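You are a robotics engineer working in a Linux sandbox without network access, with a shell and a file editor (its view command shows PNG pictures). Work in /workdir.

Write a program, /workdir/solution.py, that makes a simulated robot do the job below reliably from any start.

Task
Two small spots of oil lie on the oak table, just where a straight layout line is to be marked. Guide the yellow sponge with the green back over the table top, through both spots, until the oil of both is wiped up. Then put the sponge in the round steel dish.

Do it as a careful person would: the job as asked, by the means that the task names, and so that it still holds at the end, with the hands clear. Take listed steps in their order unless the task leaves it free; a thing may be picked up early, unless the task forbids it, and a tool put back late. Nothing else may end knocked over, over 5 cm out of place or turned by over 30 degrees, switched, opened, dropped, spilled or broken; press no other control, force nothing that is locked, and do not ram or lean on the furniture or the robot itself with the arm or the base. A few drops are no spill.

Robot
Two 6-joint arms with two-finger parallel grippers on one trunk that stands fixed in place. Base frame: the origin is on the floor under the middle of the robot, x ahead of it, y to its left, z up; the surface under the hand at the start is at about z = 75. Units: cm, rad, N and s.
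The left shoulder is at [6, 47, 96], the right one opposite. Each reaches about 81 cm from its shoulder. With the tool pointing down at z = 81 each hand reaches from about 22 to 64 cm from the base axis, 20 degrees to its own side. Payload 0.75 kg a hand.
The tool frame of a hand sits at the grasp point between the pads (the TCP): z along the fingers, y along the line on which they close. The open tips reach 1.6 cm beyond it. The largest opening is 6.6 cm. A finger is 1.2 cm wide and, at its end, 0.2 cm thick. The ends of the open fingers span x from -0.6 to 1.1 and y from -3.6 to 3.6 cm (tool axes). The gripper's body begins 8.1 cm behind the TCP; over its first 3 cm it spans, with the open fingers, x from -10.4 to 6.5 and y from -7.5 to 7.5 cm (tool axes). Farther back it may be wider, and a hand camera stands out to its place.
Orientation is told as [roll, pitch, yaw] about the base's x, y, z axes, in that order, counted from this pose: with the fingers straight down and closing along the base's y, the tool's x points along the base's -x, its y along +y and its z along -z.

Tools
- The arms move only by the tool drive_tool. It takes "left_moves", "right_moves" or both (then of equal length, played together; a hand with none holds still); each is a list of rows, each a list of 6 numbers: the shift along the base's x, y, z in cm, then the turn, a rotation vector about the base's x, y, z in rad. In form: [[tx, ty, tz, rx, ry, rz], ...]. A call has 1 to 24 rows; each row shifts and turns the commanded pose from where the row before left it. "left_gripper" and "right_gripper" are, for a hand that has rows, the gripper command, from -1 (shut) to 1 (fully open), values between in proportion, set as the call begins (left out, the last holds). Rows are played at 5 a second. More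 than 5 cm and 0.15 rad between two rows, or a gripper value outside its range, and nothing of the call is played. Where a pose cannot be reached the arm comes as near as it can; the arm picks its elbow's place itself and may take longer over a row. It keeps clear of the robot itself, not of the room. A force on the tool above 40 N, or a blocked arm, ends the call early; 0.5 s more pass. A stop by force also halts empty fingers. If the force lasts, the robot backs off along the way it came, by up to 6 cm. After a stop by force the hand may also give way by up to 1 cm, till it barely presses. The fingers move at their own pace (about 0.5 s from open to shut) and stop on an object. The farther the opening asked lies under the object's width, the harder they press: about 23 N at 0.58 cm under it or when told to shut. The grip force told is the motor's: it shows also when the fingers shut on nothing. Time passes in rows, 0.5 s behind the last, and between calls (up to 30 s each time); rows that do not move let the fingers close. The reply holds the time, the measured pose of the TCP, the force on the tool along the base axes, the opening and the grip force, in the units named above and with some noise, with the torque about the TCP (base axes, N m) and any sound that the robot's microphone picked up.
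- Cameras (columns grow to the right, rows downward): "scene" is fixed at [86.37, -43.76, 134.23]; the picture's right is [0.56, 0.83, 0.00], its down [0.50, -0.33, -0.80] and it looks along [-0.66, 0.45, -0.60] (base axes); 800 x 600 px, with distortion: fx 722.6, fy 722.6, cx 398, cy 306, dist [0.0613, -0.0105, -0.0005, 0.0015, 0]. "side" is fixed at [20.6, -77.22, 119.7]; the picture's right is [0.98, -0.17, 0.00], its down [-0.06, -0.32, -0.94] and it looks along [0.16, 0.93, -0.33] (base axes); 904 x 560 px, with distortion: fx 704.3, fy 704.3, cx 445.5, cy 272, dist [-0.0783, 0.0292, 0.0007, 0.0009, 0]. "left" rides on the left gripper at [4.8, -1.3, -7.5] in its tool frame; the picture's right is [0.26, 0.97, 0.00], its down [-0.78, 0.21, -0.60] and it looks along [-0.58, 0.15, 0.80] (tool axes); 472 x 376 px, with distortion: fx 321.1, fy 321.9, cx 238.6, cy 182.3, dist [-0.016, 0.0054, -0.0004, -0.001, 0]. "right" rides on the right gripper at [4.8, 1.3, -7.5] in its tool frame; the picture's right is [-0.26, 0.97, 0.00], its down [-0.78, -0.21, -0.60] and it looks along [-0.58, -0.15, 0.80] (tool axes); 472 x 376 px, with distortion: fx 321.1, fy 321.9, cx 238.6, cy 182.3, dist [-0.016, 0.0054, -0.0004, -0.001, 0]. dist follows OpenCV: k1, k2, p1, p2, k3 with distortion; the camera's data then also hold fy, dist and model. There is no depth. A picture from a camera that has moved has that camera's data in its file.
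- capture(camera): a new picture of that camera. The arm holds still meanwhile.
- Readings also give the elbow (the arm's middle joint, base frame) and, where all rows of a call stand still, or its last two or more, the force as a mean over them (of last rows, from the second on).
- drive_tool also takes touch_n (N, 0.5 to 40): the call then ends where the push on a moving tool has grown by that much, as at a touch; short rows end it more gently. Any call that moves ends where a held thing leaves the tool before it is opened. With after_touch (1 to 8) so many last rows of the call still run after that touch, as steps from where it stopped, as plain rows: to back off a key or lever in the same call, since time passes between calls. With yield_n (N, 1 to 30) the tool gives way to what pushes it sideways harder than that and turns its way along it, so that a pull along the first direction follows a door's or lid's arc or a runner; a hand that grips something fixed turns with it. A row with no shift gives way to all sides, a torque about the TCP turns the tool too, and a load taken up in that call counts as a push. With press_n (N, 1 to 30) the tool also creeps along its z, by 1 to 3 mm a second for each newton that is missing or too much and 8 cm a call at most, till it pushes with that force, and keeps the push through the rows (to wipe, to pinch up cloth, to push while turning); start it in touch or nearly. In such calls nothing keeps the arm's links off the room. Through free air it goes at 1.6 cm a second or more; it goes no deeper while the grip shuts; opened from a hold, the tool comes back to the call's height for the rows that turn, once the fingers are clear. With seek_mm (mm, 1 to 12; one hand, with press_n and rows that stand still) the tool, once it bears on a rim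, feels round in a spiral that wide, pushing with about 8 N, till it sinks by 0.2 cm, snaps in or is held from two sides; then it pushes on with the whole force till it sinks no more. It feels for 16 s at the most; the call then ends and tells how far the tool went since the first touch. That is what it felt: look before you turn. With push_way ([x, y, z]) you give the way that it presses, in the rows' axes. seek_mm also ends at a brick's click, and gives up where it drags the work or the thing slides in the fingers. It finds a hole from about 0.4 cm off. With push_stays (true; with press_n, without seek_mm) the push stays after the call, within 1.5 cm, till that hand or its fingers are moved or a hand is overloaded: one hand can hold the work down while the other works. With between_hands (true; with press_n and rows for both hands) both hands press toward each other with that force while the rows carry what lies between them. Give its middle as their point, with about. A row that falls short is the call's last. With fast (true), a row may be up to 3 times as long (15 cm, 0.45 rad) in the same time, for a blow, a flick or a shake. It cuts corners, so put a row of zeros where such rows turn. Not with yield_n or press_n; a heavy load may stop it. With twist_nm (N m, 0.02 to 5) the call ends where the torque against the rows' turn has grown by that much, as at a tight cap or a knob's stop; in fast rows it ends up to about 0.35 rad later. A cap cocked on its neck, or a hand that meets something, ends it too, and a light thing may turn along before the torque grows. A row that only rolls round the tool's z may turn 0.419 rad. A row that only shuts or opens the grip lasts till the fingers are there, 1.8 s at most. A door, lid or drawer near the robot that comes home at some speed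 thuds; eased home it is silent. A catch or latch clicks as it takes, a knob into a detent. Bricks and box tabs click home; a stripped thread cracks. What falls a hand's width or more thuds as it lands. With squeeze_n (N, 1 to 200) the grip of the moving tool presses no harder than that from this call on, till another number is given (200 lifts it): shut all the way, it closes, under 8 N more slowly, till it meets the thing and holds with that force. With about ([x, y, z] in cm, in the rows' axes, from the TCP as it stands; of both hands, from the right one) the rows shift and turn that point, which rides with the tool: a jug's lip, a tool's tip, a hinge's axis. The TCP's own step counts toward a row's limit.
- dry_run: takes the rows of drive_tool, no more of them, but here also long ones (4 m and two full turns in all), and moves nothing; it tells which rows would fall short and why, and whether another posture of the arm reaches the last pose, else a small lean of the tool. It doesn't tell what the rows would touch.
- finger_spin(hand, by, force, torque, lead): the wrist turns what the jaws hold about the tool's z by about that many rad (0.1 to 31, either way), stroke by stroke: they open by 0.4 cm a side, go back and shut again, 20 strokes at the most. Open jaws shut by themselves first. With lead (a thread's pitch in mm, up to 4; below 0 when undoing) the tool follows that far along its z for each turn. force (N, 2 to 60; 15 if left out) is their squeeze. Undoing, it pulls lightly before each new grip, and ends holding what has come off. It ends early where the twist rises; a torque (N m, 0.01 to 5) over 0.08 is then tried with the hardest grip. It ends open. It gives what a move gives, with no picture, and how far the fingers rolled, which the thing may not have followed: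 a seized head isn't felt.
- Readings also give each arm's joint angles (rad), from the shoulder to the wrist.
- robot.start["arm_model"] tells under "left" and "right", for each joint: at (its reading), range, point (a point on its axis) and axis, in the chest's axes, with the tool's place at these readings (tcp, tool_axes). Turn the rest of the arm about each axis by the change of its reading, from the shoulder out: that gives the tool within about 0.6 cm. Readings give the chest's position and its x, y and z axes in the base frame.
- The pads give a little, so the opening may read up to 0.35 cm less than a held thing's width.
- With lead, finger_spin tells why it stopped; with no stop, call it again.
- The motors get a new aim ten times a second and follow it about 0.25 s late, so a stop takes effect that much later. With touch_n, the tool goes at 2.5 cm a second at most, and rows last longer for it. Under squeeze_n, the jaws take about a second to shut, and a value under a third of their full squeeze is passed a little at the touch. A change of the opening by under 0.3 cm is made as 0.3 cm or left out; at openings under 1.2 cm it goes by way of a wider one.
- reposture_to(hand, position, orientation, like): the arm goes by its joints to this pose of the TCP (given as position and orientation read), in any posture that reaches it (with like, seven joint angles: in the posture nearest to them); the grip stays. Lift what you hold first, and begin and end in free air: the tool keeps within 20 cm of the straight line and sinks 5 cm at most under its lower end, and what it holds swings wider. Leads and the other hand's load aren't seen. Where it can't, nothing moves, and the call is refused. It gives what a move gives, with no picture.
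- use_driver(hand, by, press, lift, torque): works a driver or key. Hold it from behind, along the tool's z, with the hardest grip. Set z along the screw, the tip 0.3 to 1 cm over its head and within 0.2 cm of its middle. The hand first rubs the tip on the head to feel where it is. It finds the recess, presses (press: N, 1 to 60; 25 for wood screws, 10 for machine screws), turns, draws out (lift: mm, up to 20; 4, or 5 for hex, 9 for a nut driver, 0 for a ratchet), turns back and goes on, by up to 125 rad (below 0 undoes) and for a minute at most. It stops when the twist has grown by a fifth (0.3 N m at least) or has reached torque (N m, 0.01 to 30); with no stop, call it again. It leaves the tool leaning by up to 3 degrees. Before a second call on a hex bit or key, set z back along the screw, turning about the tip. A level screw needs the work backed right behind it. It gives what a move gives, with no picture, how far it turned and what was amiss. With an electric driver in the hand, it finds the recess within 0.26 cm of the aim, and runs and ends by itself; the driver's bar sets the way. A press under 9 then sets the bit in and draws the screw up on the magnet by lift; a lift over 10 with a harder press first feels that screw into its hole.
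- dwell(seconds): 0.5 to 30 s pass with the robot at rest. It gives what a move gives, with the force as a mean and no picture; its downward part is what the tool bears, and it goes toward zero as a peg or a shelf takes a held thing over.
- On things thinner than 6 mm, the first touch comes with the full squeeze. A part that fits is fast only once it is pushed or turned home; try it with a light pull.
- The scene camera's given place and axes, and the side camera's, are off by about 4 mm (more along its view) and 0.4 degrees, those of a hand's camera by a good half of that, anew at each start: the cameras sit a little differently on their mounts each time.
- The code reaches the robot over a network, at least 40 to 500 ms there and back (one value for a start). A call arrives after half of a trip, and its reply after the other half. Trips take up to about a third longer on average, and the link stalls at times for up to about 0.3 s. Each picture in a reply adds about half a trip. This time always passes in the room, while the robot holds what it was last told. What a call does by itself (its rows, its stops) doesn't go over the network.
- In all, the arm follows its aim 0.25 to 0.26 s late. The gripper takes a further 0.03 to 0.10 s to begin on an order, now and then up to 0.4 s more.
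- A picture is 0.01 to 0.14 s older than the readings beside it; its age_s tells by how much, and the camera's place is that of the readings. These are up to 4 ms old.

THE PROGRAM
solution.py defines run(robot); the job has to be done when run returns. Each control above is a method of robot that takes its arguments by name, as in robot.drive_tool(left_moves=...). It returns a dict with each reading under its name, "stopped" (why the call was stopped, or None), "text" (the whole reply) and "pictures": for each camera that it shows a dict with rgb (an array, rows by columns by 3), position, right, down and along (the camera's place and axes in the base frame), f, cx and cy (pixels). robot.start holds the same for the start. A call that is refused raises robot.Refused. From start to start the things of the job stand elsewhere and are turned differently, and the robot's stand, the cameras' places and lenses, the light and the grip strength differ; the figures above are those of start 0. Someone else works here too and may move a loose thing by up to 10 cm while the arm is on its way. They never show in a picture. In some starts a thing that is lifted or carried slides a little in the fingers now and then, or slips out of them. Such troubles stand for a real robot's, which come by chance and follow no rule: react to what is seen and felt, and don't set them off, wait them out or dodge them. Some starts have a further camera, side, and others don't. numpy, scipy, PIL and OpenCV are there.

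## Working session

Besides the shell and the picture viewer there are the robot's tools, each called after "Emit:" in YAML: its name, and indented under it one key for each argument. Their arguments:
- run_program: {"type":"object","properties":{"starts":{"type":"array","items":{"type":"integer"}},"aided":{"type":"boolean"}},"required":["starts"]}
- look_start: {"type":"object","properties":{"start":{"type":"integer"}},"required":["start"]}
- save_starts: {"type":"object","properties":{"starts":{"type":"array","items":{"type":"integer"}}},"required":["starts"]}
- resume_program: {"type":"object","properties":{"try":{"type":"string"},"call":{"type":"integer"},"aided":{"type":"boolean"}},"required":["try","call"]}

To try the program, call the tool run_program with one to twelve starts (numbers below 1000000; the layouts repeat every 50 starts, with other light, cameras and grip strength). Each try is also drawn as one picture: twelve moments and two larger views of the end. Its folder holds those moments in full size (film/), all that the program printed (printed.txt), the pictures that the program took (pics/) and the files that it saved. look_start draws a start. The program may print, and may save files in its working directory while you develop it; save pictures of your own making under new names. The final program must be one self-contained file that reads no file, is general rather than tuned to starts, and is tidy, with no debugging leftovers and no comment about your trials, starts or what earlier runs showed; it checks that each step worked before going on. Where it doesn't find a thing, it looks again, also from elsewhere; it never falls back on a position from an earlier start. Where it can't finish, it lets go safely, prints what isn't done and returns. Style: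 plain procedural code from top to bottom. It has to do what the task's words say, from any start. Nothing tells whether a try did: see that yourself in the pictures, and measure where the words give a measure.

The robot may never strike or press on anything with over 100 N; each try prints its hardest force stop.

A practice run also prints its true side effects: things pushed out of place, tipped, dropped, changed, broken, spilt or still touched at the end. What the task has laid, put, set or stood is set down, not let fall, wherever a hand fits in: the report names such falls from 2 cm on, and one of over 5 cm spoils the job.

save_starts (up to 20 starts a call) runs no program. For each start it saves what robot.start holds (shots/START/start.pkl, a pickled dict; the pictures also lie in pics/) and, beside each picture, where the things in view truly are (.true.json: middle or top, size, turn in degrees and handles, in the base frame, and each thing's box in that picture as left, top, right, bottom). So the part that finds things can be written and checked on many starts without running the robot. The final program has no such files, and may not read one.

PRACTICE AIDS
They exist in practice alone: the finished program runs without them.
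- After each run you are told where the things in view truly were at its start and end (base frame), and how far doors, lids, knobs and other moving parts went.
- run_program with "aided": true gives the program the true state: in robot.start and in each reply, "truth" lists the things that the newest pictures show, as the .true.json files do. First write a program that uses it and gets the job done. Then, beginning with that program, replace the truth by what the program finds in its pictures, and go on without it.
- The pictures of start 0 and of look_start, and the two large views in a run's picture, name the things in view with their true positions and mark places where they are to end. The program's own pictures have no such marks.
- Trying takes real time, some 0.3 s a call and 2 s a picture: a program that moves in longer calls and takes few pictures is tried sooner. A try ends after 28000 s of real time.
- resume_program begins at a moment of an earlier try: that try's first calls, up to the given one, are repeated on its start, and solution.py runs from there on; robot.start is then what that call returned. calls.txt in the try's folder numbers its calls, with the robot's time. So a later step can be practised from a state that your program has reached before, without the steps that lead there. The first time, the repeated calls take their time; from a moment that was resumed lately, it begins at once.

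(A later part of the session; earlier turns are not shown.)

```bash
cd /workdir && wc -l main.py && cat main.py
```

```text
766 main.py
import cv2
import numpy as np
from scipy.ndimage import binary_fill_holes, map_coordinates
from scipy.optimize import least_squares
from scipy.spatial.transform import Rotation

TABLE = 75.0
SPONGE = np.array([9.4, 6.4, 3.2])
SPONGE_RADIUS = 5.4
DISH_RADIUS, DISH_HEIGHT, DISH_FLOOR = 7.5, 4.2, 1.4
CELL = 0.15
AREA = np.array([16.0, -42.0, 70.0, 42.0])
DOWN = np.diag([-1.0, 1.0, -1.0])
TIP = np.array([0.3, 0.0, 1.6])
UP = np.array([0.0, 0.0, 1.0])
JAW = 3.3
WRIST = 20.0
REACH = 57.0
STRAIGHT_WRIST = 41.0
NEAREST_X = 30.0
GRIP = 0.1
DEPTH = 1.9
HOOK = 0.24
WORK_TILT = 0.4
GOOD_FIT = 0.11
MOST_RUBS = 8
SIDE = {"left": 1, "right": -1}

state = {}


def turn(axis, angle):
    return Rotation.from_euler(axis, angle).as_matrix()


def rotvec(R):
    return Rotation.from_matrix(R).as_rotvec()


def wrap(angle, period=2 * np.pi):
    return (angle + period / 2) % period - period / 2


def heading(angle):
    return np.stack([np.cos(angle), np.sin(angle)], -1)


def attitude(yaw, tilt=0.0, roll=0.0):
    return turn("z", yaw) @ turn("x", roll) @ turn("y", -tilt) @ DOWN


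def project(pic, points):
    d = np.asarray(points, float) - pic["position"]
    depth = np.maximum(d @ pic["along"], 1e-3)
    x, y = np.clip(d @ pic["right"] / depth, -1.5, 1.5), np.clip(d @ pic["down"] / depth, -1.5, 1.5)
    k1, k2, p1, p2, k3 = pic.get("dist", np.zeros(5))
    r2 = x * x + y * y
    gain = 1 + r2 * (k1 + r2 * (k2 + r2 * k3))
    u = x * gain + 2 * p1 * x * y + p2 * (r2 + 2 * x * x)
    v = y * gain + p1 * (r2 + 2 * y * y) + 2 * p2 * x * y
    return np.stack([pic["f"] * u + pic["cx"], pic.get("fy", pic["f"]) * v + pic["cy"]], -1)


def rays(pic, pixels):
    K = np.array([[pic["f"], 0, pic["cx"]], [0, pic.get("fy", pic["f"]), pic["cy"]], [0, 0, 1.0]])
    dist = np.asarray(pic.get("dist", np.zeros(5)), float)
    n = cv2.undistortPoints(np.asarray(pixels, float).reshape(-1, 1, 2), K, dist).reshape(-1, 2)
    d = n[:, :1] * pic["right"] + n[:, 1:] * pic["down"] + pic["along"]
    return d / np.linalg.norm(d, axis=1, keepdims=True)


def on_plane(pic, pixels, z):
    d = rays(pic, pixels)
    return pic["position"] + d * (z - pic["position"][2]) / np.minimum(d[:, 2:], -1e-3)


def sample(image, pixels):
    return map_coordinates(image, [pixels[..., 1], pixels[..., 0]], order=1, mode="nearest")


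def camera_offset(pic, tcp, R):
    image = cv2.GaussianBlur(np.log(pic["rgb"][..., 0].astype(np.float32) + 40), (0, 0), 0.8)
    finger = np.array([[1.11, 4.0, 0.2], [0.8, 3.5, 1.6], [0.8, 3.3, 1.6],
                       [-0.19, 3.3, 1.6], [-0.53, 3.37, 0.2], [0.4, 3.5, 0.6]])
    points, normals = [], []
    for corners in (finger, finger * [1, -1, 1]):
        px = project(pic, tcp + corners @ R.T)
        for a, b in ((0, 1), (2, 3), (3, 4)):
            points.extend(np.linspace(corners[a], corners[b], 12)[1:-1])
            n = np.array([px[b, 1] - px[a, 1], px[a, 0] - px[b, 0]])
            normals.extend([-n / np.linalg.norm(n) * np.sign(n @ (px[5] - px[a]))] * 10)
    points, normals, best = np.array(points), 1.5 * np.array(normals), np.zeros(3)
    for span, count in ((0.7, 19), (0.1, 9), (0.03, 7)):
        steps = np.linspace(-span, span, count)
        offsets = best + np.stack(np.meshgrid(steps, steps, steps), -1).reshape(-1, 3)
        px = project(pic, tcp + (points - offsets[:, None]) @ R.T)
        contrast = (sample(image, px + normals) - sample(image, px - normals)).mean(1)
        best = offsets[np.argmax(contrast)]
    return best, contrast.max()


def green_mask(pic):
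    red, green, blue = cv2.split(cv2.GaussianBlur(pic["rgb"].astype(np.float32), (0, 0), 0.8))
    mask = ((green > 1.15 * red + 2) & (green > 1.08 * blue + 1)).astype(np.uint8)
    for operation in (cv2.MORPH_CLOSE, cv2.MORPH_OPEN):
        mask = cv2.morphologyEx(mask, operation, np.ones((3, 3)))
    return mask


def finger_mask(pic, tcp, R):
    mask = np.zeros(pic["rgb"].shape[:2], np.uint8)
    finger = np.array([[0.8, 3.3, 1.6], [0.8, 3.5, 1.6], [-0.19, 3.3, 1.6], [-0.19, 3.5, 1.6],
                       [2.1, 3.4, -4], [2.1, 5.5, -4], [-1.6, 3.4, -4], [-1.6, 5.5, -4]])
    for corners in (finger, finger * [1, -1, 1]):
        cv2.fillConvexPoly(mask, cv2.convexHull(project(pic, tcp + corners @ R.T).astype(np.int32)), 1)
    return cv2.dilate(mask, np.ones((13, 13)))


def green_patches(pic):
    mask = green_mask(pic)
    red, green, _ = cv2.split(cv2.GaussianBlur(pic["rgb"].astype(np.float32), (0, 0), 0.8))
    patches = []
    for contour in cv2.findContours(mask, cv2.RETR_EXTERNAL, cv2.CHAIN_APPROX_NONE)[0]:
        if cv2.contourArea(contour) < 200:
            continue
        outline = contour[:, 0].astype(float)
        along = np.roll(outline, -4, 0) - np.roll(outline, 4, 0)
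        normal = along[:, ::-1] * [-1, 1] / (np.linalg.norm(along, axis=1, keepdims=True) + 1e-9)
        across = outline[:, None] + np.arange(-3, 4.1, 0.5)[:, None] * normal[:, None]
        profile = sample(red - green if "fingers" in pic else red, across)
        inside, outside = profile[:, 0], profile[:, -1]
        share = np.clip((profile - inside[:, None]) / np.maximum(outside - inside, 1)[:, None], 0, 1)
        edge = outline + normal * (4.25 - 0.5 * share.sum(1, keepdims=True))
        if "fingers" in pic:
            free = (outside > inside + 10) & (sample(pic["fingers"], outline) == 0)
        else:
            free = outside > np.maximum(inside + 35, 1.8 * inside)
        free &= np.all((outline > 4) & (outline < np.array(mask.shape[::-1]) - 5), axis=1)
        if free.sum() > 30:
            patches.append((outline, edge[free]))
    return patches


def sponge_axes(q):
    return turn("xy", q[4:]) @ turn("z", q[3])


def outline_gap(q, origin, directions):
    R = sponge_axes(q)
    o, d = (origin - q[:3]) @ R, directions @ R
    gaps = []
    for z in (-0.1, -0.35, -0.7):
        t = (z - o[2]) / np.minimum(d[:, 2], -1e-3)
        a = np.abs(o[:2] + t[:, None] * d[:, :2]) - (SPONGE[:2] / 2 - 0.8)
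        gaps.append((np.linalg.norm(np.maximum(a, 0), axis=1) + np.minimum(a.max(1), 0) - 0.8) / t)
    return np.min(gaps, 0)


def fit_sponge(pic, edge, guess, height_play, lean_play):
    d, weight = rays(pic, edge), np.sqrt(60 / len(edge))

    def residuals(q):
        gaps = outline_gap(q, pic["position"], d) * pic["f"] * weight
        return np.r_[gaps, 0.5 * (q[2] - guess[2]) / height_play, 0.5 * (q[4:] - guess[4:]) / lean_play]

    q = least_squares(residuals, guess, loss="soft_l1", f_scale=0.5, x_scale=[1, 1, 1, 0.2, 0.2, 0.2], max_nfev=60).x
    distances = (q[2] - pic["position"][2]) / np.minimum(d[:, 2], -1e-3)
    return q, np.percentile(abs(outline_gap(q, pic["position"], d) * distances), 90)


def find_sponge(pic):
    fits = []
    for outline, edge in green_patches(pic):
        top = TABLE + SPONGE[2] + DISH_FLOOR
        if np.linalg.norm(on_plane(pic, outline, top)[:, :2].mean(0) - state["dish"]) > DISH_RADIUS:
            top -= DISH_FLOOR
        xy = on_plane(pic, outline, top)[:, :2].astype(np.float32)
        centre, size, angle = cv2.minAreaRect(xy)
        if 25 < cv2.contourArea(xy) < 110 and np.all((AREA[:2] < centre) & (centre < AREA[2:])):
            guess = np.r_[centre, top, np.radians(angle + 90 * (size[1] > size[0])), 0, 0]
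            fits.append(fit_sponge(pic, edge, guess, 0.01, 0.001))
    return min(fits, key=lambda fit: fit[1])[0] if fits else None


def sponge_corners(q, margin):
    return q[:3] + np.array([[1, 1, 0], [1, -1, 0], [-1, -1, 0], [-1, 1, 0]]) * (SPONGE / 2 + margin) @ sponge_axes(q).T


def sponge_moved(pic, earlier, q):
    now = green_mask(pic)
    place = cv2.fillConvexPoly(np.zeros_like(now), project(pic, sponge_corners(q, 0)).astype(np.int32), 1)
    labels = cv2.connectedComponents(now)[1]
    sponge = np.isin(labels, labels[(now & place) > 0])
    return np.sum(sponge > cv2.dilate(green_mask(earlier), np.ones((5, 5)))) > 0.02 * place.sum()


def plan_view(pic, z):
    x, y = np.meshgrid(np.arange(AREA[0], AREA[2], CELL), np.arange(AREA[1], AREA[3], CELL), indexing="ij")
    px = project(pic, np.stack([x, y, np.full_like(x, z)], -1)).astype(np.float32)
    seen = np.all((px > 1) & (px < np.array(pic["rgb"].shape[1::-1]) - 2), axis=-1)
    view = cv2.remap(pic["rgb"], px[..., 0], px[..., 1], cv2.INTER_LINEAR, borderMode=cv2.BORDER_REPLICATE)
    colour = np.log(cv2.GaussianBlur(view.astype(np.float32), (0, 0), 1.0) + 5)
    wood = seen & (colour[..., 0] - colour[..., 2] > 0.25) & (colour[..., 0] > np.log(110))
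    if wood.sum() < 500:
        return colour, np.zeros_like(seen)
    return colour - np.median(colour[wood], 0), seen


def disc(radius):
    n = int(radius / CELL)
    return (np.hypot(*np.mgrid[-n:n + 1, -n:n + 1]) <= radius / CELL).astype(np.uint8)


def table_top(pic):
    colour, seen = plan_view(pic, TABLE)
    red, green, blue = cv2.split(colour)
    top = seen & (abs(green - red) < 0.2) & (abs(blue - green + 0.085) < 0.365) & (green > -0.6)
    return colour, top


def local_contrast(value, top):
    coded = np.where(top, np.clip(value * 200 + 128, 0, 255), 128).astype(np.uint8)
    return value - (cv2.medianBlur(coded, 81).astype(np.float32) - 128) / 200


def oil_map(pic):
    colour, top = table_top(pic)
    blue, dark = local_contrast(colour[..., 2] - colour[..., 1], top), local_contrast(-colour[..., 1], top)
    top = cv2.erode(top.astype(np.uint8), disc(0.3)) > 0
    oily = top & (dark < 0.35) & ((abs(blue) > 0.075) | (dark > 0.09) & (blue < 0))
    clean = top & (abs(blue) < 0.06) & (dark < 0.08)
    return oily.astype(np.uint8), clean


def find_oil(pic):
    oily, clean = oil_map(pic)
    oily = binary_fill_holes(cv2.morphologyEx(oily, cv2.MORPH_CLOSE, disc(0.3))).astype(np.uint8)
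    count, labels = cv2.connectedComponents(cv2.morphologyEx(oily, cv2.MORPH_OPEN, disc(0.9)))
    spots = []
    for k in range(1, count):
        blob = (labels == k).astype(np.uint8)
        ring = cv2.dilate(blob, disc(1.1)) > cv2.dilate(blob, disc(0.5))
        if 6 < blob.sum() * CELL ** 2 < 70 and clean[ring].mean() > 0.8:
            spots.append(np.argwhere(blob) * CELL + AREA[:2])
    spots = sorted(spots, key=len, reverse=True)[:2]
    if len(spots) == 2 or spots and np.ptp(spots[0], axis=0).max() > 10:
        return np.vstack(spots)
    return None


def steel_map(pic):
    colour, seen = plan_view(pic, TABLE + DISH_HEIGHT)
    red, green, blue = cv2.split(colour)
    grey = np.clip((blue - red - 0.12) / 0.2, 0, 1)
    return grey * (seen & (green - red < 0.55) & (green > -1.25)), (1 - grey) * (seen & (green > -0.9))


def fit_rim(steel, wood, centre):
    ways, radii = heading(np.linspace(0, 2 * np.pi, 120, endpoint=False)), DISH_RADIUS + np.arange(-1.3, 1.3, 0.1)
    cells = ((centre - AREA[:2] + radii[:, None] * ways[:, None]) / CELL)[..., ::-1]
    profile = sample(steel, cells)
    good = (profile[:, :3].mean(1) > 0.7) & (sample(wood, cells[:, -4:]).mean(1) > 0.8)
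    if good.sum() < 10:
        return centre, 0
    rim = centre + ways[good] * (radii[0] - 0.05 + 0.1 * profile[good].sum(1, keepdims=True))
    fit = least_squares(lambda c: np.linalg.norm(rim - c, axis=1) - DISH_RADIUS, centre, loss="cauchy", f_scale=0.15)
    return fit.x, np.sum(abs(fit.fun) < 0.3)


def find_dish(pic):
    steel, wood = steel_map(pic)
    r = np.hypot(*np.mgrid[-60:61, -60:61]) * CELL
    inner, ring = abs(r - DISH_RADIUS + 1.5) < 1.0, abs(r - DISH_RADIUS - 0.8) < 0.6
    score = cv2.filter2D(steel, -1, inner / inner.sum(), borderType=cv2.BORDER_CONSTANT)
    score += cv2.filter2D(wood, -1, ring / ring.sum() - inner / inner.sum(), borderType=cv2.BORDER_CONSTANT)
    centre, support = fit_rim(steel, wood, np.array(np.unravel_index(np.argmax(score), score.shape)) * CELL + AREA[:2])
    return centre if support >= 45 else None


def cells_of(xy):
    return np.round((xy - AREA[:2]) / CELL).astype(np.int32)[:, ::-1].copy()


def free_places(pic, q):
    free = table_top(pic)[1].astype(np.uint8)
    corners = sponge_corners(q, 1.2)
    hidden = np.vstack([corners, on_plane(pic, project(pic, corners), TABLE)])[:, :2]
    cv2.fillConvexPoly(free, cv2.convexHull(cells_of(hidden)), 1)
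    free = np.pad(cv2.morphologyEx(free, cv2.MORPH_CLOSE, disc(0.3)), 1)
    room = cv2.distanceTransform(free, cv2.DIST_L2, 5)[1:-1:7, 1:-1:7] * CELL
    places = np.argwhere(room > 2) * 7 * CELL + AREA[:2]
    return places, room[room > 2]


def measured(hand):
    reading = state["reading"]
    return np.array(reading[hand + "_position"], float), turn("xyz", reading[hand + "_orientation"]) @ DOWN


def holding(hand):
    return state["reading"][hand + "_gripper_force"] > 2 and state["reading"][hand + "_grip_width"] < 5


def play(hand, poses, speed, grip):
    position, R = state["aim"][hand]
    rows = []
    for goal, goal_R in poses:
        shift, spin = goal - position, rotvec(goal_R @ R.T)
        count = int(np.ceil(max(1, np.linalg.norm(shift) / speed, np.linalg.norm(spin) / min(0.12, 0.15 * speed))))
        rows += [(np.r_[shift, spin] / count).tolist()] * count
        position, R = goal, goal_R
    rows += [[0.0] * 6] * (2 if poses else 4)
    fingers = {} if grip is None else {hand + "_gripper": grip}
    for k in range(0, len(rows), 24):
        state["reading"] = state["robot"].drive_tool(**{hand + "_moves": rows[k:k + 24]}, **fingers)
        if state["reading"]["stopped"]:
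            state["aim"][hand] = measured(hand)
            return state["reading"]["stopped"]
    state["aim"][hand] = position, R
    return None


def drive(hand, poses, speed=2.5, grip=None):
    for _ in range(4):
        stopped = play(hand, poses, speed, grip)
        if not stopped or "left the tool" not in stopped or not holding(hand):
            break
    (aim, aim_R), (position, R) = state["aim"][hand], measured(hand)
    if np.linalg.norm(position - aim) > 4.5 or np.linalg.norm(rotvec(R @ aim_R.T)) > 0.25:
        state["aim"][hand] = position, R
        return False
    return not stopped


def picture(camera):
    pic = dict(state["robot"].capture(camera=camera)["pictures"][camera])
    if camera in SIDE:
        pic["position"] = pic["position"] + measured(camera)[1] @ state["mount"][camera]
        pic["fingers"] = finger_mask(pic, *measured(camera))
    return pic


def bearing(hand, xy):
    d = xy - state["shoulder"][hand][:2]
    return np.arctan2(d[..., 1], d[..., 0])


def stretch(hand, xy, yaw, tilt):
    return np.linalg.norm(xy - WRIST * np.sin(tilt) * heading(yaw) - state["shoulder"][hand][:2], axis=-1)


def rest_pose(hand):
    return state["shoulder"][hand] + [24, -3 * SIDE[hand], 6], attitude(-0.3 * SIDE[hand])


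def withdraw(hand):
    position, R = state["aim"][hand]
    if position[2] < TABLE + 14:
        drive(hand, [(np.r_[position[:2] - 2 * heading(bearing(hand, position[:2])), TABLE + 18], R)], speed=2)
    if np.linalg.norm(position - rest_pose(hand)[0]) > 1:
        drive(hand, [rest_pose(hand)], speed=4)


def search(finder):
    for camera in state["fixed"]:
< truncated lines 368-416 >
...tips(hand, q)[max(side, 0)]
    poses = []
    for gap, height, roll in targets:
        goal_R = axes @ attitude(0, tilt, -side * roll)
        shift = axes @ ([0.9 * np.tan(tilt), side * (SPONGE[1] / 2 + gap), height] - now)
        poses.append((aim + shift + (R - goal_R) @ tip, goal_R @ R.T @ aim_R))
    return poses


def straddle(hand, q, side, tilt):
    untouched, hooked = q, False
    for leeway in (3.5, 1.0, 1.0) + (1.5,) * 7:
        before = q
        q, misfit = sight_sponge(hand, before)
        if misfit > GOOD_FIT or np.linalg.norm(q[:2] - before[:2]) > leeway or abs(q[3] - before[3]) > leeway / 7:
            break
        tips = fingertips(hand, q)
        gap, height = side * tips[max(side, 0), 1] - SPONGE[1] / 2, tips[max(side, 0), 2]
        if height > -0.25 and not hooked:
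            untouched = q
        if np.linalg.norm(q[4:] - untouched[4:]) > 0.1:
            break
        if hooked and (np.ptp(tips[:, 2]) > 0.6 or np.any(abs(tips[:, :2].mean(0)) > [1.8, 0.28])):
            break
        if hooked and tips[:, 2].max() < -1.5:
            return untouched, q
        if hooked:
            targets, speed = [(0.05, -DEPTH, 0)], 0.3
        elif height > 2.8 or gap < -0.25:
            targets, speed = [(1.1, 1.5, HOOK)], 0.8
        elif height > -0.25:
            targets, speed = [(0.5, -0.55, HOOK)], 0.4
        elif gap > 0.25:
            targets, speed = [(-0.25, height + 0.2 * (height < -0.5), HOOK)], 0.25
        else:
            targets, speed, hooked = [(-0.25, -0.5, 0.03), (-0.3, -1.1, 0)], 0.25, True
        if not drive(hand, hook_poses(hand, q, side, tilt, targets), speed):
            break
    return None


def grasp(hand, seen, yaw, tilt, scene):
    side = 1 if wrap(yaw - bearing(hand, seen[:2])) > 0 else -1
    R = attitude(yaw, tilt, -side * HOOK)
    above = seen[:3] + 5 * UP - R @ TIP
    high = above + np.r_[-3 * heading(bearing(hand, seen[:2])) * (stretch(hand, seen[:2], yaw, tilt) > 35), 7]
    if not (drive(hand, [(high, R)], speed=4, grip=1) and drive(hand, [(above, R)], speed=1.5)):
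        return False
    if sponge_moved(picture("scene"), scene, seen):
        return False
    sightings = straddle(hand, np.r_[seen[:3], yaw, 0, 0], side, tilt)
    if sightings is None:
        return False
    untouched, q = sightings
    depth = -fingertips(hand, q)[:, 2].min()
    drive(hand, [], grip=GRIP)
    tcp, R = measured(hand)
    pitch = np.arcsin(R[:, 2] @ sponge_axes(q)[:, 0])
    raised = q[2] - TABLE - SPONGE[2]
    state["held"] = {
        "shift": untouched[:2] - seen[:2],
        "ahead": (q[:2] - tcp[:2]) @ heading(q[3]),
        "floor": tcp[2] - (raised if seen[2] > TABLE + SPONGE[2] + 0.5 else 0),
        "spare": SPONGE[2] - depth,
        "R": turn("z", -q[3]) @ turn("xy", np.clip(untouched[4:], -0.05, 0.05)) @ attitude(q[3], pitch),
        "yaw": q[3],
        "tilt": tilt,
        "outline": green_mask(picture(hand))}
    return holding(hand)


def tip_clearance(hand, q, misfit):
    if misfit == np.inf:
        return np.inf
    outside = np.maximum(abs(fingertips(hand, q) + SPONGE[2] / 2 * UP) - SPONGE / 2, 0)
    return np.linalg.norm(outside, axis=1).min() if misfit < GOOD_FIT else 0.0


def shake(hand, row):
    rows = [list(row), [0.0] * 6, list(-row), [0.0] * 6] * 3
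    state["reading"] = state["robot"].drive_tool(**{hand + "_moves": rows}, fast=True)
    if state["reading"]["stopped"]:
        state["aim"][hand] = measured(hand)


def rise(hand, z):
    for lead in (1.0, 0.3, 0.3):
        lack = z - measured(hand)[0][2]
        position, R = state["aim"][hand]
        if lack < 0.3 or not drive(hand, [(position + (lack + lead) * UP, R)], speed=0.9):
            return


def level_jaws(hand, tips):
    position, R = state["aim"][hand]
    roll = np.clip((tips[0, 2] - tips[1, 2]) / (2 * JAW), -0.15, 0.15)
    level = Rotation.from_rotvec(roll * np.cross(R[:, 1], UP)).as_matrix() @ R
    if abs(roll) > 0.02:
        drive(hand, [(position + (R - level) @ TIP, level)], speed=0.3)


def slide(hand, way, distance, height):
    start, R = measured(hand)[0], state["aim"][hand][1]
    sag = 1.5 * max(0.0, -way[:2] @ heading(bearing(hand, start[:2])))
    for _ in range(8):
        position = measured(hand)[0]
        rest = distance - (position - start) @ way
        step = min(rest, 1.4) * way + np.clip(height - position[2] + sag, -0.6, 1.6) * UP
        sag = 0.0
        if rest < 0.3 or not drive(hand, [(state["aim"][hand][0] + step, R)], speed=0.7):
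            return


def slide_off(hand, q, back):
    place = q[:2]
    beyond, depth = (0.3, 1.6) if np.linalg.norm(place - state["dish"]) < DISH_RADIUS else (1.8, 2.2)
    for attempt in range(3):
        if attempt:
            position, R = state["aim"][hand]
            drive(hand, [], grip=GRIP)
            drive(hand, [(np.r_[position[:2] + place - q[:2], measured(hand)[0][2]], R)], speed=0.7)
            drive(hand, [], grip=1)
            q, misfit = sight_sponge(hand, np.r_[place, q[2:]])
            if misfit > GOOD_FIT:
                break
        tips = fingertips(hand, q)
        along, _, height = tips.mean(0)
        level_jaws(hand, tips)
        slide(hand, back, along + SPONGE[0] / 2 + beyond, measured(hand)[0][2] + np.clip(-depth - height, -0.8, 0.6))
        q, misfit = sight_sponge(hand, q)
        if misfit > GOOD_FIT or fingertips(hand, q)[:, 0].mean() < 0.6 - SPONGE[0] / 2:
            break
    return q


def let_go(hand):
    was_holding = holding(hand)
    drive(hand, [], grip=1)
    tcp, R = measured(hand)
    along = np.cross(R[:, 1], UP)
    q, misfit = sight_sponge(hand, np.r_[tcp + 0.3 * UP, np.arctan2(along[1], along[0]), 0, 0])
    if tip_clearance(hand, q, misfit) > 0.6:
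        return True
    clear_height = tcp[2] + 1.4 + (-fingertips(hand, q)[:, 2].mean() if misfit < GOOD_FIT else DEPTH)
    if was_holding and misfit < GOOD_FIT:
        q = slide_off(hand, q, -along)
    for row in (np.r_[0, 0, 0, 0.4 * UP], np.r_[0, 0, 0, 0.4 * UP], np.r_[0, 0, 0, 0.3 * along], np.r_[3 * R[:, 1], 0, 0, 0]) * 2:
        rise(hand, clear_height)
        q, misfit = sight_sponge(hand, q)
        if tip_clearance(hand, q, misfit) > 0.6:
            return True
        shake(hand, row)
    return False


def held_pose(xy, yaw, height):
    held = state["held"]
    return np.r_[xy + held["shift"] - held["ahead"] * heading(yaw), held["floor"] + height], turn("z", yaw) @ held["R"]


def grip_overlap(hand):
    now, before = green_mask(picture(hand)), state["held"]["outline"]
    return np.sum(now & before) / max(np.sum(now | before), 1)


def gap_to_path(point, start, end):
    way = end - start
    return np.linalg.norm(start + way * np.clip((point - start) @ way / (way @ way + 1e-9), 0, 1) - point)


def carry(hand, xy, yaw):
    position, R = state["aim"][hand]
    near_dish = gap_to_path(state["dish"], position[:2] - state["held"]["shift"], xy) < DISH_RADIUS + SPONGE_RADIUS + 0.8
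    height = DISH_HEIGHT + 3.3 if near_dish else 4.5
    lifted = np.r_[position[:2], state["held"]["floor"] + height]
    if lifted[2] > position[2] + 0.3 and not (drive(hand, [(lifted, R)], speed=1.2) and holding(hand)):
        return False
    return drive(hand, [held_pose(xy, yaw, height)], speed=1.8) and holding(hand)


def set_down(hand, xy, yaw, floor=0.0):
    goal, R = held_pose(xy, yaw, floor)
    for height, trust in ((1.3, [0.6, 0.6, 0]), (0.0, [0.6, 0.6, 1])):
        error = np.clip(measured(hand)[0] - state["aim"][hand][0], -0.8, 0.8)
        if not (drive(hand, [(goal + height * UP - trust * error, R)], speed=0.7) and holding(hand)):
            return False
    return True


def place_costs(places, room, oil_gap):
    to_oil = np.linalg.norm(places[:, None] - state["oil"][::10], axis=2).min(1)
    to_dish = np.linalg.norm(places - state["dish"], axis=1)
    lacks = np.array([7 - room, NEAREST_X - places[:, 0], oil_gap - to_oil, DISH_RADIUS + 7.5 - to_dish])
    return [3, 5, 3, 3] @ np.maximum(lacks, 0)


def hand_over(hand, places, room):
    facing, costs, options = bearing("right", places), place_costs(places, room, 9.0), []
    for skew in (0.0, 0.2, 0.4):
        yaws = bearing(hand, places) - skew
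        taking = stretch("right", places, facing + wrap(yaws - facing, np.pi), WORK_TILT)
        far = np.maximum(stretch(hand, places, yaws, state["held"]["tilt"]), taking)
        total = costs + 3 * np.maximum(far - REACH + 1.5, 0) + 2 * np.maximum(STRAIGHT_WRIST + 5 - taking, 0) + 0.2 * far + 3 * skew
        options.append((total.min(), places[total.argmin()], yaws[total.argmin()]))
    _, place, yaw = min(options, key=lambda option: option[0])
    return carry(hand, place, yaw) and set_down(hand, place, yaw)


def waiting_place(places, room, camera):
    shoulder = state["shoulder"]["right"]
    lean = WRIST * np.sin(WORK_TILT) * heading(bearing("right", places))
    tcp = np.c_[places, np.full(len(places), TABLE + 6)]
    wrist = np.c_[places - lean, tcp[:, 2] + WRIST * np.cos(WORK_TILT)]
    span = np.linalg.norm(wrist - shoulder, axis=1, keepdims=True)
    elbow = (wrist + shoulder) / 2 + UP * np.sqrt(np.maximum(30 ** 2 - span ** 2 / 4, 0))
    arm = np.concatenate([np.linspace(tcp, wrist, 4), np.linspace(wrist, elbow, 4)]) - camera
    oil = state["oil"]
    targets = [np.r_[xy, TABLE] for xy in (oil[oil[:, 1].argmin()], oil[oil[:, 1].argmax()], state["dish"])]
    clearance = np.min([np.linalg.norm(np.cross(arm, t - camera), axis=2) / np.linalg.norm(t - camera) for t in targets], (0, 1))
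    costs = place_costs(places, room, 11) + 5 * np.maximum(span[:, 0] - REACH, 0) + 2 * np.maximum(15 - clearance, 0)
    return places[np.argmin(costs + 0.1 * np.linalg.norm(places - oil.mean(0), axis=1))]


def stroke_ends(target):
    oil = state["oil"]
    centre = oil.mean(0)
    along, across = np.linalg.svd(oil - centre, full_matrices=False)[2]
    across = across * np.sign((state["dish"] - centre) @ across)
    span = (oil - centre) @ along
    ends = centre + np.outer([span.min() - SPONGE_RADIUS - 1, span.max() + SPONGE_RADIUS + 1], along)
    limit = gap_to_path(state["dish"], *ends) - DISH_RADIUS - SPONGE_RADIUS - 1.2
    return ends + across * np.clip(min((target.mean(0) - centre) @ across, limit), -2.8, 2.8)


def rub(target, press, waiting):
    here = measured("right")[0][:2]
    near, far = sorted(stroke_ends(target), key=lambda end: np.linalg.norm(end - here))
    path = [near, far, near] + [far] * int(np.linalg.norm(far - waiting) < np.linalg.norm(near - waiting))
    if not carry("right", near, bearing("right", near)):
        return False
    for xy in path:
        if not (drive("right", [held_pose(xy, bearing("right", xy), -press)], speed=0.9) and holding("right")):
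            return False
    return True


def oil_region():
    region = np.zeros(np.ceil((AREA[2:] - AREA[:2]) / CELL).astype(int), np.uint8)
    return cv2.fillConvexPoly(region, cv2.convexHull(cells_of(state["oil"])), 1)


def oil_left(pic):
    oily, _ = oil_map(pic)
    left = cv2.morphologyEx(oily, cv2.MORPH_OPEN, disc(0.45)) & cv2.dilate(oil_region(), disc(1.5))
    return np.argwhere(left) * CELL + AREA[:2]


def film_change(pic, earlier):
    (now, top), (before, _) = table_top(pic), table_top(earlier)
    change = cv2.GaussianBlur((now - before).mean(2), (0, 0), 0.5 / CELL)
    region = oil_region() > 0
    if top[region].mean() < 0.9:
        return np.inf
    return abs(local_contrast(change, top))[region & top].max()


def wipe(waiting):
    target, press, earlier = state["oil"], 0.5, None
    dish = find_dish(picture("scene"))
    while state["rubs"] < MOST_RUBS:
        state["rubs"] += 1
        state["dish"] = state["dish"] if dish is None else dish
        press = min(press, state["held"]["spare"])
        if not (rub(target, press, waiting) and carry("right", waiting, bearing("right", waiting))):
            return False
        pic = picture("scene")
        left = oil_left(pic)
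        if len(left):
            target, press = left, press + 0.3
        elif earlier is not None and film_change(pic, earlier) < 0.02:
            return True
        dish, earlier = find_dish(pic), pic
    return False


def dish_in_place():
    for camera in state["fixed"]:
        centre, support = fit_rim(*steel_map(picture(camera)), state["dish"])
        if support >= 18 and np.linalg.norm(centre - state["dish"]) < (0.6 if camera == "scene" else 1.5):
            return True
    return False


def put_in_dish(waiting):
    for attempt in range(3):
        dish = search(find_dish)
        if dish is None:
            return False
        unmoved = attempt > 0 and np.linalg.norm(dish - state["dish"]) < 0.6
        state["dish"], yaw = dish, bearing("right", dish)
        place = dish + 0.7 * heading(yaw)
        if not carry("right", place, yaw):
            return False
        if dish_in_place() or unmoved:
            return set_down("right", place, yaw, DISH_FLOOR)
        if not carry("right", waiting, bearing("right", waiting)):
            return False
    return False


def begin(robot):
    start = robot.start
    state.update(robot=robot, reading=start, rubs=0, fixed=[name for name in ("scene", "side") if name in start["pictures"]])
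    state["aim"] = {hand: measured(hand) for hand in SIDE}
    state["mount"] = {hand: camera_offset(start["pictures"][hand], *measured(hand))[0] for hand in SIDE}
    state["shoulder"] = {hand: np.array(start["arm_model"][hand]["point"][1]) + start["chest position"] for hand in SIDE}


def run(robot):
    begin(robot)
    for hand in SIDE:
        withdraw(hand)
    state["oil"] = find_oil(robot.start["pictures"]["scene"])
    if state["oil"] is None:
        state["oil"] = search(find_oil)
    if state["oil"] is None:
        print("Not done: the oil spots were not found.")
        return
    wiped = placed = False
    for attempts_left in range(12, -1, -1):
        state["dish"] = search(find_dish)
        q = None if state["dish"] is None else search(find_sponge)
        if q is None:
            break
        if placed and np.linalg.norm(q[:2] - state["dish"]) < 2.0:
            print("Done." if wiped else "Not done: the sponge is in the dish, but the oil is not all wiped up.")
            return
        if not attempts_left:
            break
        pic = picture("scene")
        places, room = free_places(pic, q)
        hand, yaw, tilt = plan_grasp(q)
        placed = False
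        if grasp(hand, q, yaw, tilt, pic):
            if hand == "right" and tilt > 0:
                waiting = waiting_place(places, room, pic["position"])
                wiped = wiped or wipe(waiting)
                placed = holding(hand) and (wiped or state["rubs"] == MOST_RUBS) and put_in_dish(waiting)
            if holding(hand) and not placed:
                hand_over(hand, places, room)
        placed = let_go(hand) and placed
        withdraw(hand)
    print("Not done: the sponge is not in the dish" + ("." if wiped else " and the oil is not all wiped up."))
```

```bash
cd /workdir && cat dev.py && cat edit.py && cat endview.py && ls
```

```text
np.set_printoptions(precision=1, suppress=True, linewidth=200)
_file = open("log.txt", "w")
_notes = []


def _say(*a):
    print(*a, file=_file, flush=True)


def _note(*a):
    _say(*a)
    _notes.append(" ".join(str(x) for x in a))


def _log(name, show):
    inner = globals()[name]

    def outer(*a, **k):
        r = inner(*a, **k)
        show(r, *a, **k)
        return r
    globals()[name] = outer


def _play(r, h, poses, speed, grip):
    rd = state["reading"]; p, R = measured(h); a, Ra = state["aim"][h]
    _say("  ", h[0], "t", rd["time"], "p", p, "err", p - a, "F", rd[h + "_wrist_force"], "w", rd[h + "_grip_width"], rd[h + "_gripper_force"])
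    if r:
        _note("STOP(%.0fs %s w%.1f)" % (rd["time"], r[:40], rd[h + "_grip_width"]))


def _carry(r, h, xy, yaw):
    _say("carry", h, xy, round(yaw, 2), r, "height %.1f" % (measured(h)[0][2] - state["held"]["floor"]))
    _note("o%.2f" % grip_overlap(h))


def _let_go(r, h):
    _note("LETGO", r, "|")


_log("play", _play)
_log("carry", _carry)
_log("let_go", _let_go)
_log("shake", lambda r, *a: _note("SHAKE"))
_log("slide", lambda r, h, w, d, z: _note("slide%.1f" % d))
_log("sight_sponge", lambda r, h, g: _say("   sight", r[0][:3], np.degrees(r[0][3:]).round(1), "misfit %.2f" % r[1], "tips", *fingertips(h, r[0])))
_log("find_sponge", lambda r, p: _note("sponge", r if r is None else r[:3]))
_log("sponge_moved", lambda r, *a: r and _note("MOVED"))
_log("find_dish", lambda r, p: _say("find_dish", r))
_log("find_oil", lambda r, p: _say("find_oil", None if r is None else (r.min(0), r.max(0))))
_log("fit_rim", lambda r, *a: _say("   rim", r[0], r[1]))
_log("plan_grasp", lambda r, q: _note(r[0], "y%.1f t%.2f s%.0f" % (r[1], r[2], stretch(r[0], q[:2], r[1], r[2]))))
_log("grasp", lambda r, *a: (_say("GRASP", r, {k: np.round(v, 2).tolist() for k, v in state.get("held", {}).items() if k not in ("R", "outline")} if r else ""), _note("grasp", state["held"]["shift"] if r else "FAILED")))
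_log("oil_left", lambda r, p: _note("oil%d" % len(r)))
_log("film_change", lambda r, *a: _note("film%.3f" % r))
_log("waiting_place", lambda r, *a: _say("waiting", r))
for _n in ("hand_over", "wipe", "put_in_dish", "dish_in_place", "set_down"):
    _log(_n, lambda r, *a, _n=_n: _say(_n.upper(), r) if r else _note(_n.upper(), r))
_run = run


def run(robot):
    try:
        _run(robot)
    finally:
        print(*_notes, flush=True)
class Src:
    def __init__(self, path='main.py'):
        self.path, self.s = path, open(path).read()
    def swap(self, old, new):
        assert self.s.count(old) == 1, (self.s.count(old), old)
        self.s = self.s.replace(old, new)
    def define(self, name, new):
        i = self.s.index("def %s(" % name)
        j = self.s.find("\n\n\ndef ", i)
        self.s = self.s[:i] + new.strip("\n") + (self.s[j:] if j > 0 else "\n")
    def drop(self, name):
        i = self.s.index("def %s(" % name)
        j = self.s.find("\n\n\ndef ", i)
        self.s = self.s[:i] + self.s[j + 3:]
    def save(self):
        open(self.path, 'w').write(self.s)
"""first and last scene picture of each run, seen from above, contrast raised"""
import sys, glob, numpy as np, cv2
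from common import loadpic, rectify
import main as M
tiles = []
for run in sorted(glob.glob(f"runs/{sys.argv[1]}_start*"), key=lambda r: int(r.split("start")[1])):
    files = sorted(glob.glob(run + "/pics/*_scene.png"))
    first, last = loadpic(files[0]), loadpic(files[-1])
    oil = M.find_oil(first)
    c = oil.mean(0) if oil is not None else np.array([36, -10])
    a, b = [rectify(p, 75, c[0] - 8, c[0] + 26, c[1] - 16, c[1] + 16, 0.13)[:260, :245, ::-1].copy() for p in (first, last)]
    cv2.putText(a, run.split("_")[1], (3, 14), 0, 0.5, (0, 0, 255), 1)
    tiles.append(np.vstack([a, b]))
while len(tiles) % 6: tiles.append(0 * tiles[0])
cv2.imwrite("view/m.png", np.vstack([np.hstack(tiles[i:i + 6]) for i in range(0, len(tiles), 6)]))
common.py
det.py
dev.py
e.py
edit.py
endview.py
exp1.py
exp2.py
exp3.py
exp4.py
exp5.py
exp_head.py
explib.py
hand.pkl
lib.py
lib_old.py
main.py
main_v1.py
main_v2.py
mont.py
oilfilm.py
pics
runs
shots
solution.py
spfit.py
spfit2.py
start0
t_conv.py
t_edge.py
t_hand.py
tab.py
tipcal.py
tmp1.py
trace_old.py
view
vis.py
```

```bash
cd /workdir && sed -n 362,420p main.py; cat main.py dev.py > solution.py
```

```text
def search(finder):
    for camera in state["fixed"]:
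        found = finder(picture(camera))
        if found is not None:
            return found
    for hand, x, y in (("left", 30, 18), ("right", 30, -18), ("left", 36, 8), ("right", 38, -14), ("left", 24, 30)):
        if not holding(hand):
            xy = np.array([x, y], float)
            drive(hand, [(np.r_[xy, TABLE + 24], attitude(0.5 * bearing(hand, xy), -0.25))], speed=4)
            found = finder(picture(hand))
            withdraw(hand)
            if found is not None:
                return found
    return None


def plan_grasp(q):
    plans = []
    for hand, tilt in (("right", WORK_TILT), ("right", 0.0), ("left", 0.0), ("left", 0.35), ("left", 0.5), ("right", 0.55)):
        yaw = bearing(hand, q[:2]) + wrap(q[3] - bearing(hand, q[:2]), np.pi)
        span = stretch(hand, q[:2], yaw, tilt)
        cramped = max(0, NEAREST_X - 2 - q[0], STRAIGHT_WRIST - span) * (tilt > 0)
        plans.append((max(span, REACH) + cramped, hand, yaw, tilt))
    return min(plans, key=lambda plan: plan[0])[1:]


def sight_sponge(hand, guess):
    pic = picture(hand)
    patches = green_patches(pic)
    if not patches:
        return guess, np.inf
    outline, edge = max(patches, key=lambda patch: len(patch[1]))
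    middle = on_plane(pic, outline, guess[2])[:, :2].mean(0)
    fits = []
    for xy in (guess[:2], middle, middle - 2 * heading(guess[3]), middle + 2 * heading(guess[3])):
        q, misfit = fit_sponge(pic, edge, np.r_[xy, guess[2:4], 0, 0], 2.0, 0.07)
        fits.append((q, misfit + np.maximum(abs(q - guess)[2:] - [4, 0.8, 0.5, 0.5], 0).sum()))
        if fits[-1][1] < GOOD_FIT / 2:
            break
    return min(fits, key=lambda fit: fit[1])


def fingertips(hand, q):
    tcp, R = measured(hand)
    return (tcp + (TIP + [[0, -JAW, 0], [0, JAW, 0]]) @ R.T - q[:3]) @ sponge_axes(q)


def hook_poses(hand, q, side, tilt, targets):
    aim, aim_R = state["aim"][hand]
    R, axes, tip = measured(hand)[1], sponge_axes(q), TIP + [0, side * JAW, 0]
    now = fingertips(hand, q)[max(side, 0)]
    poses = []
    for gap, height, roll in targets:
        goal_R = axes @ attitude(0, tilt, -side * roll)
        shift = axes @ ([0.9 * np.tan(tilt), side * (SPONGE[1] / 2 + gap), height] - now)
        poses.append((aim + shift + (R - goal_R) @ tip, goal_R @ R.T @ aim_R))
    return poses
```

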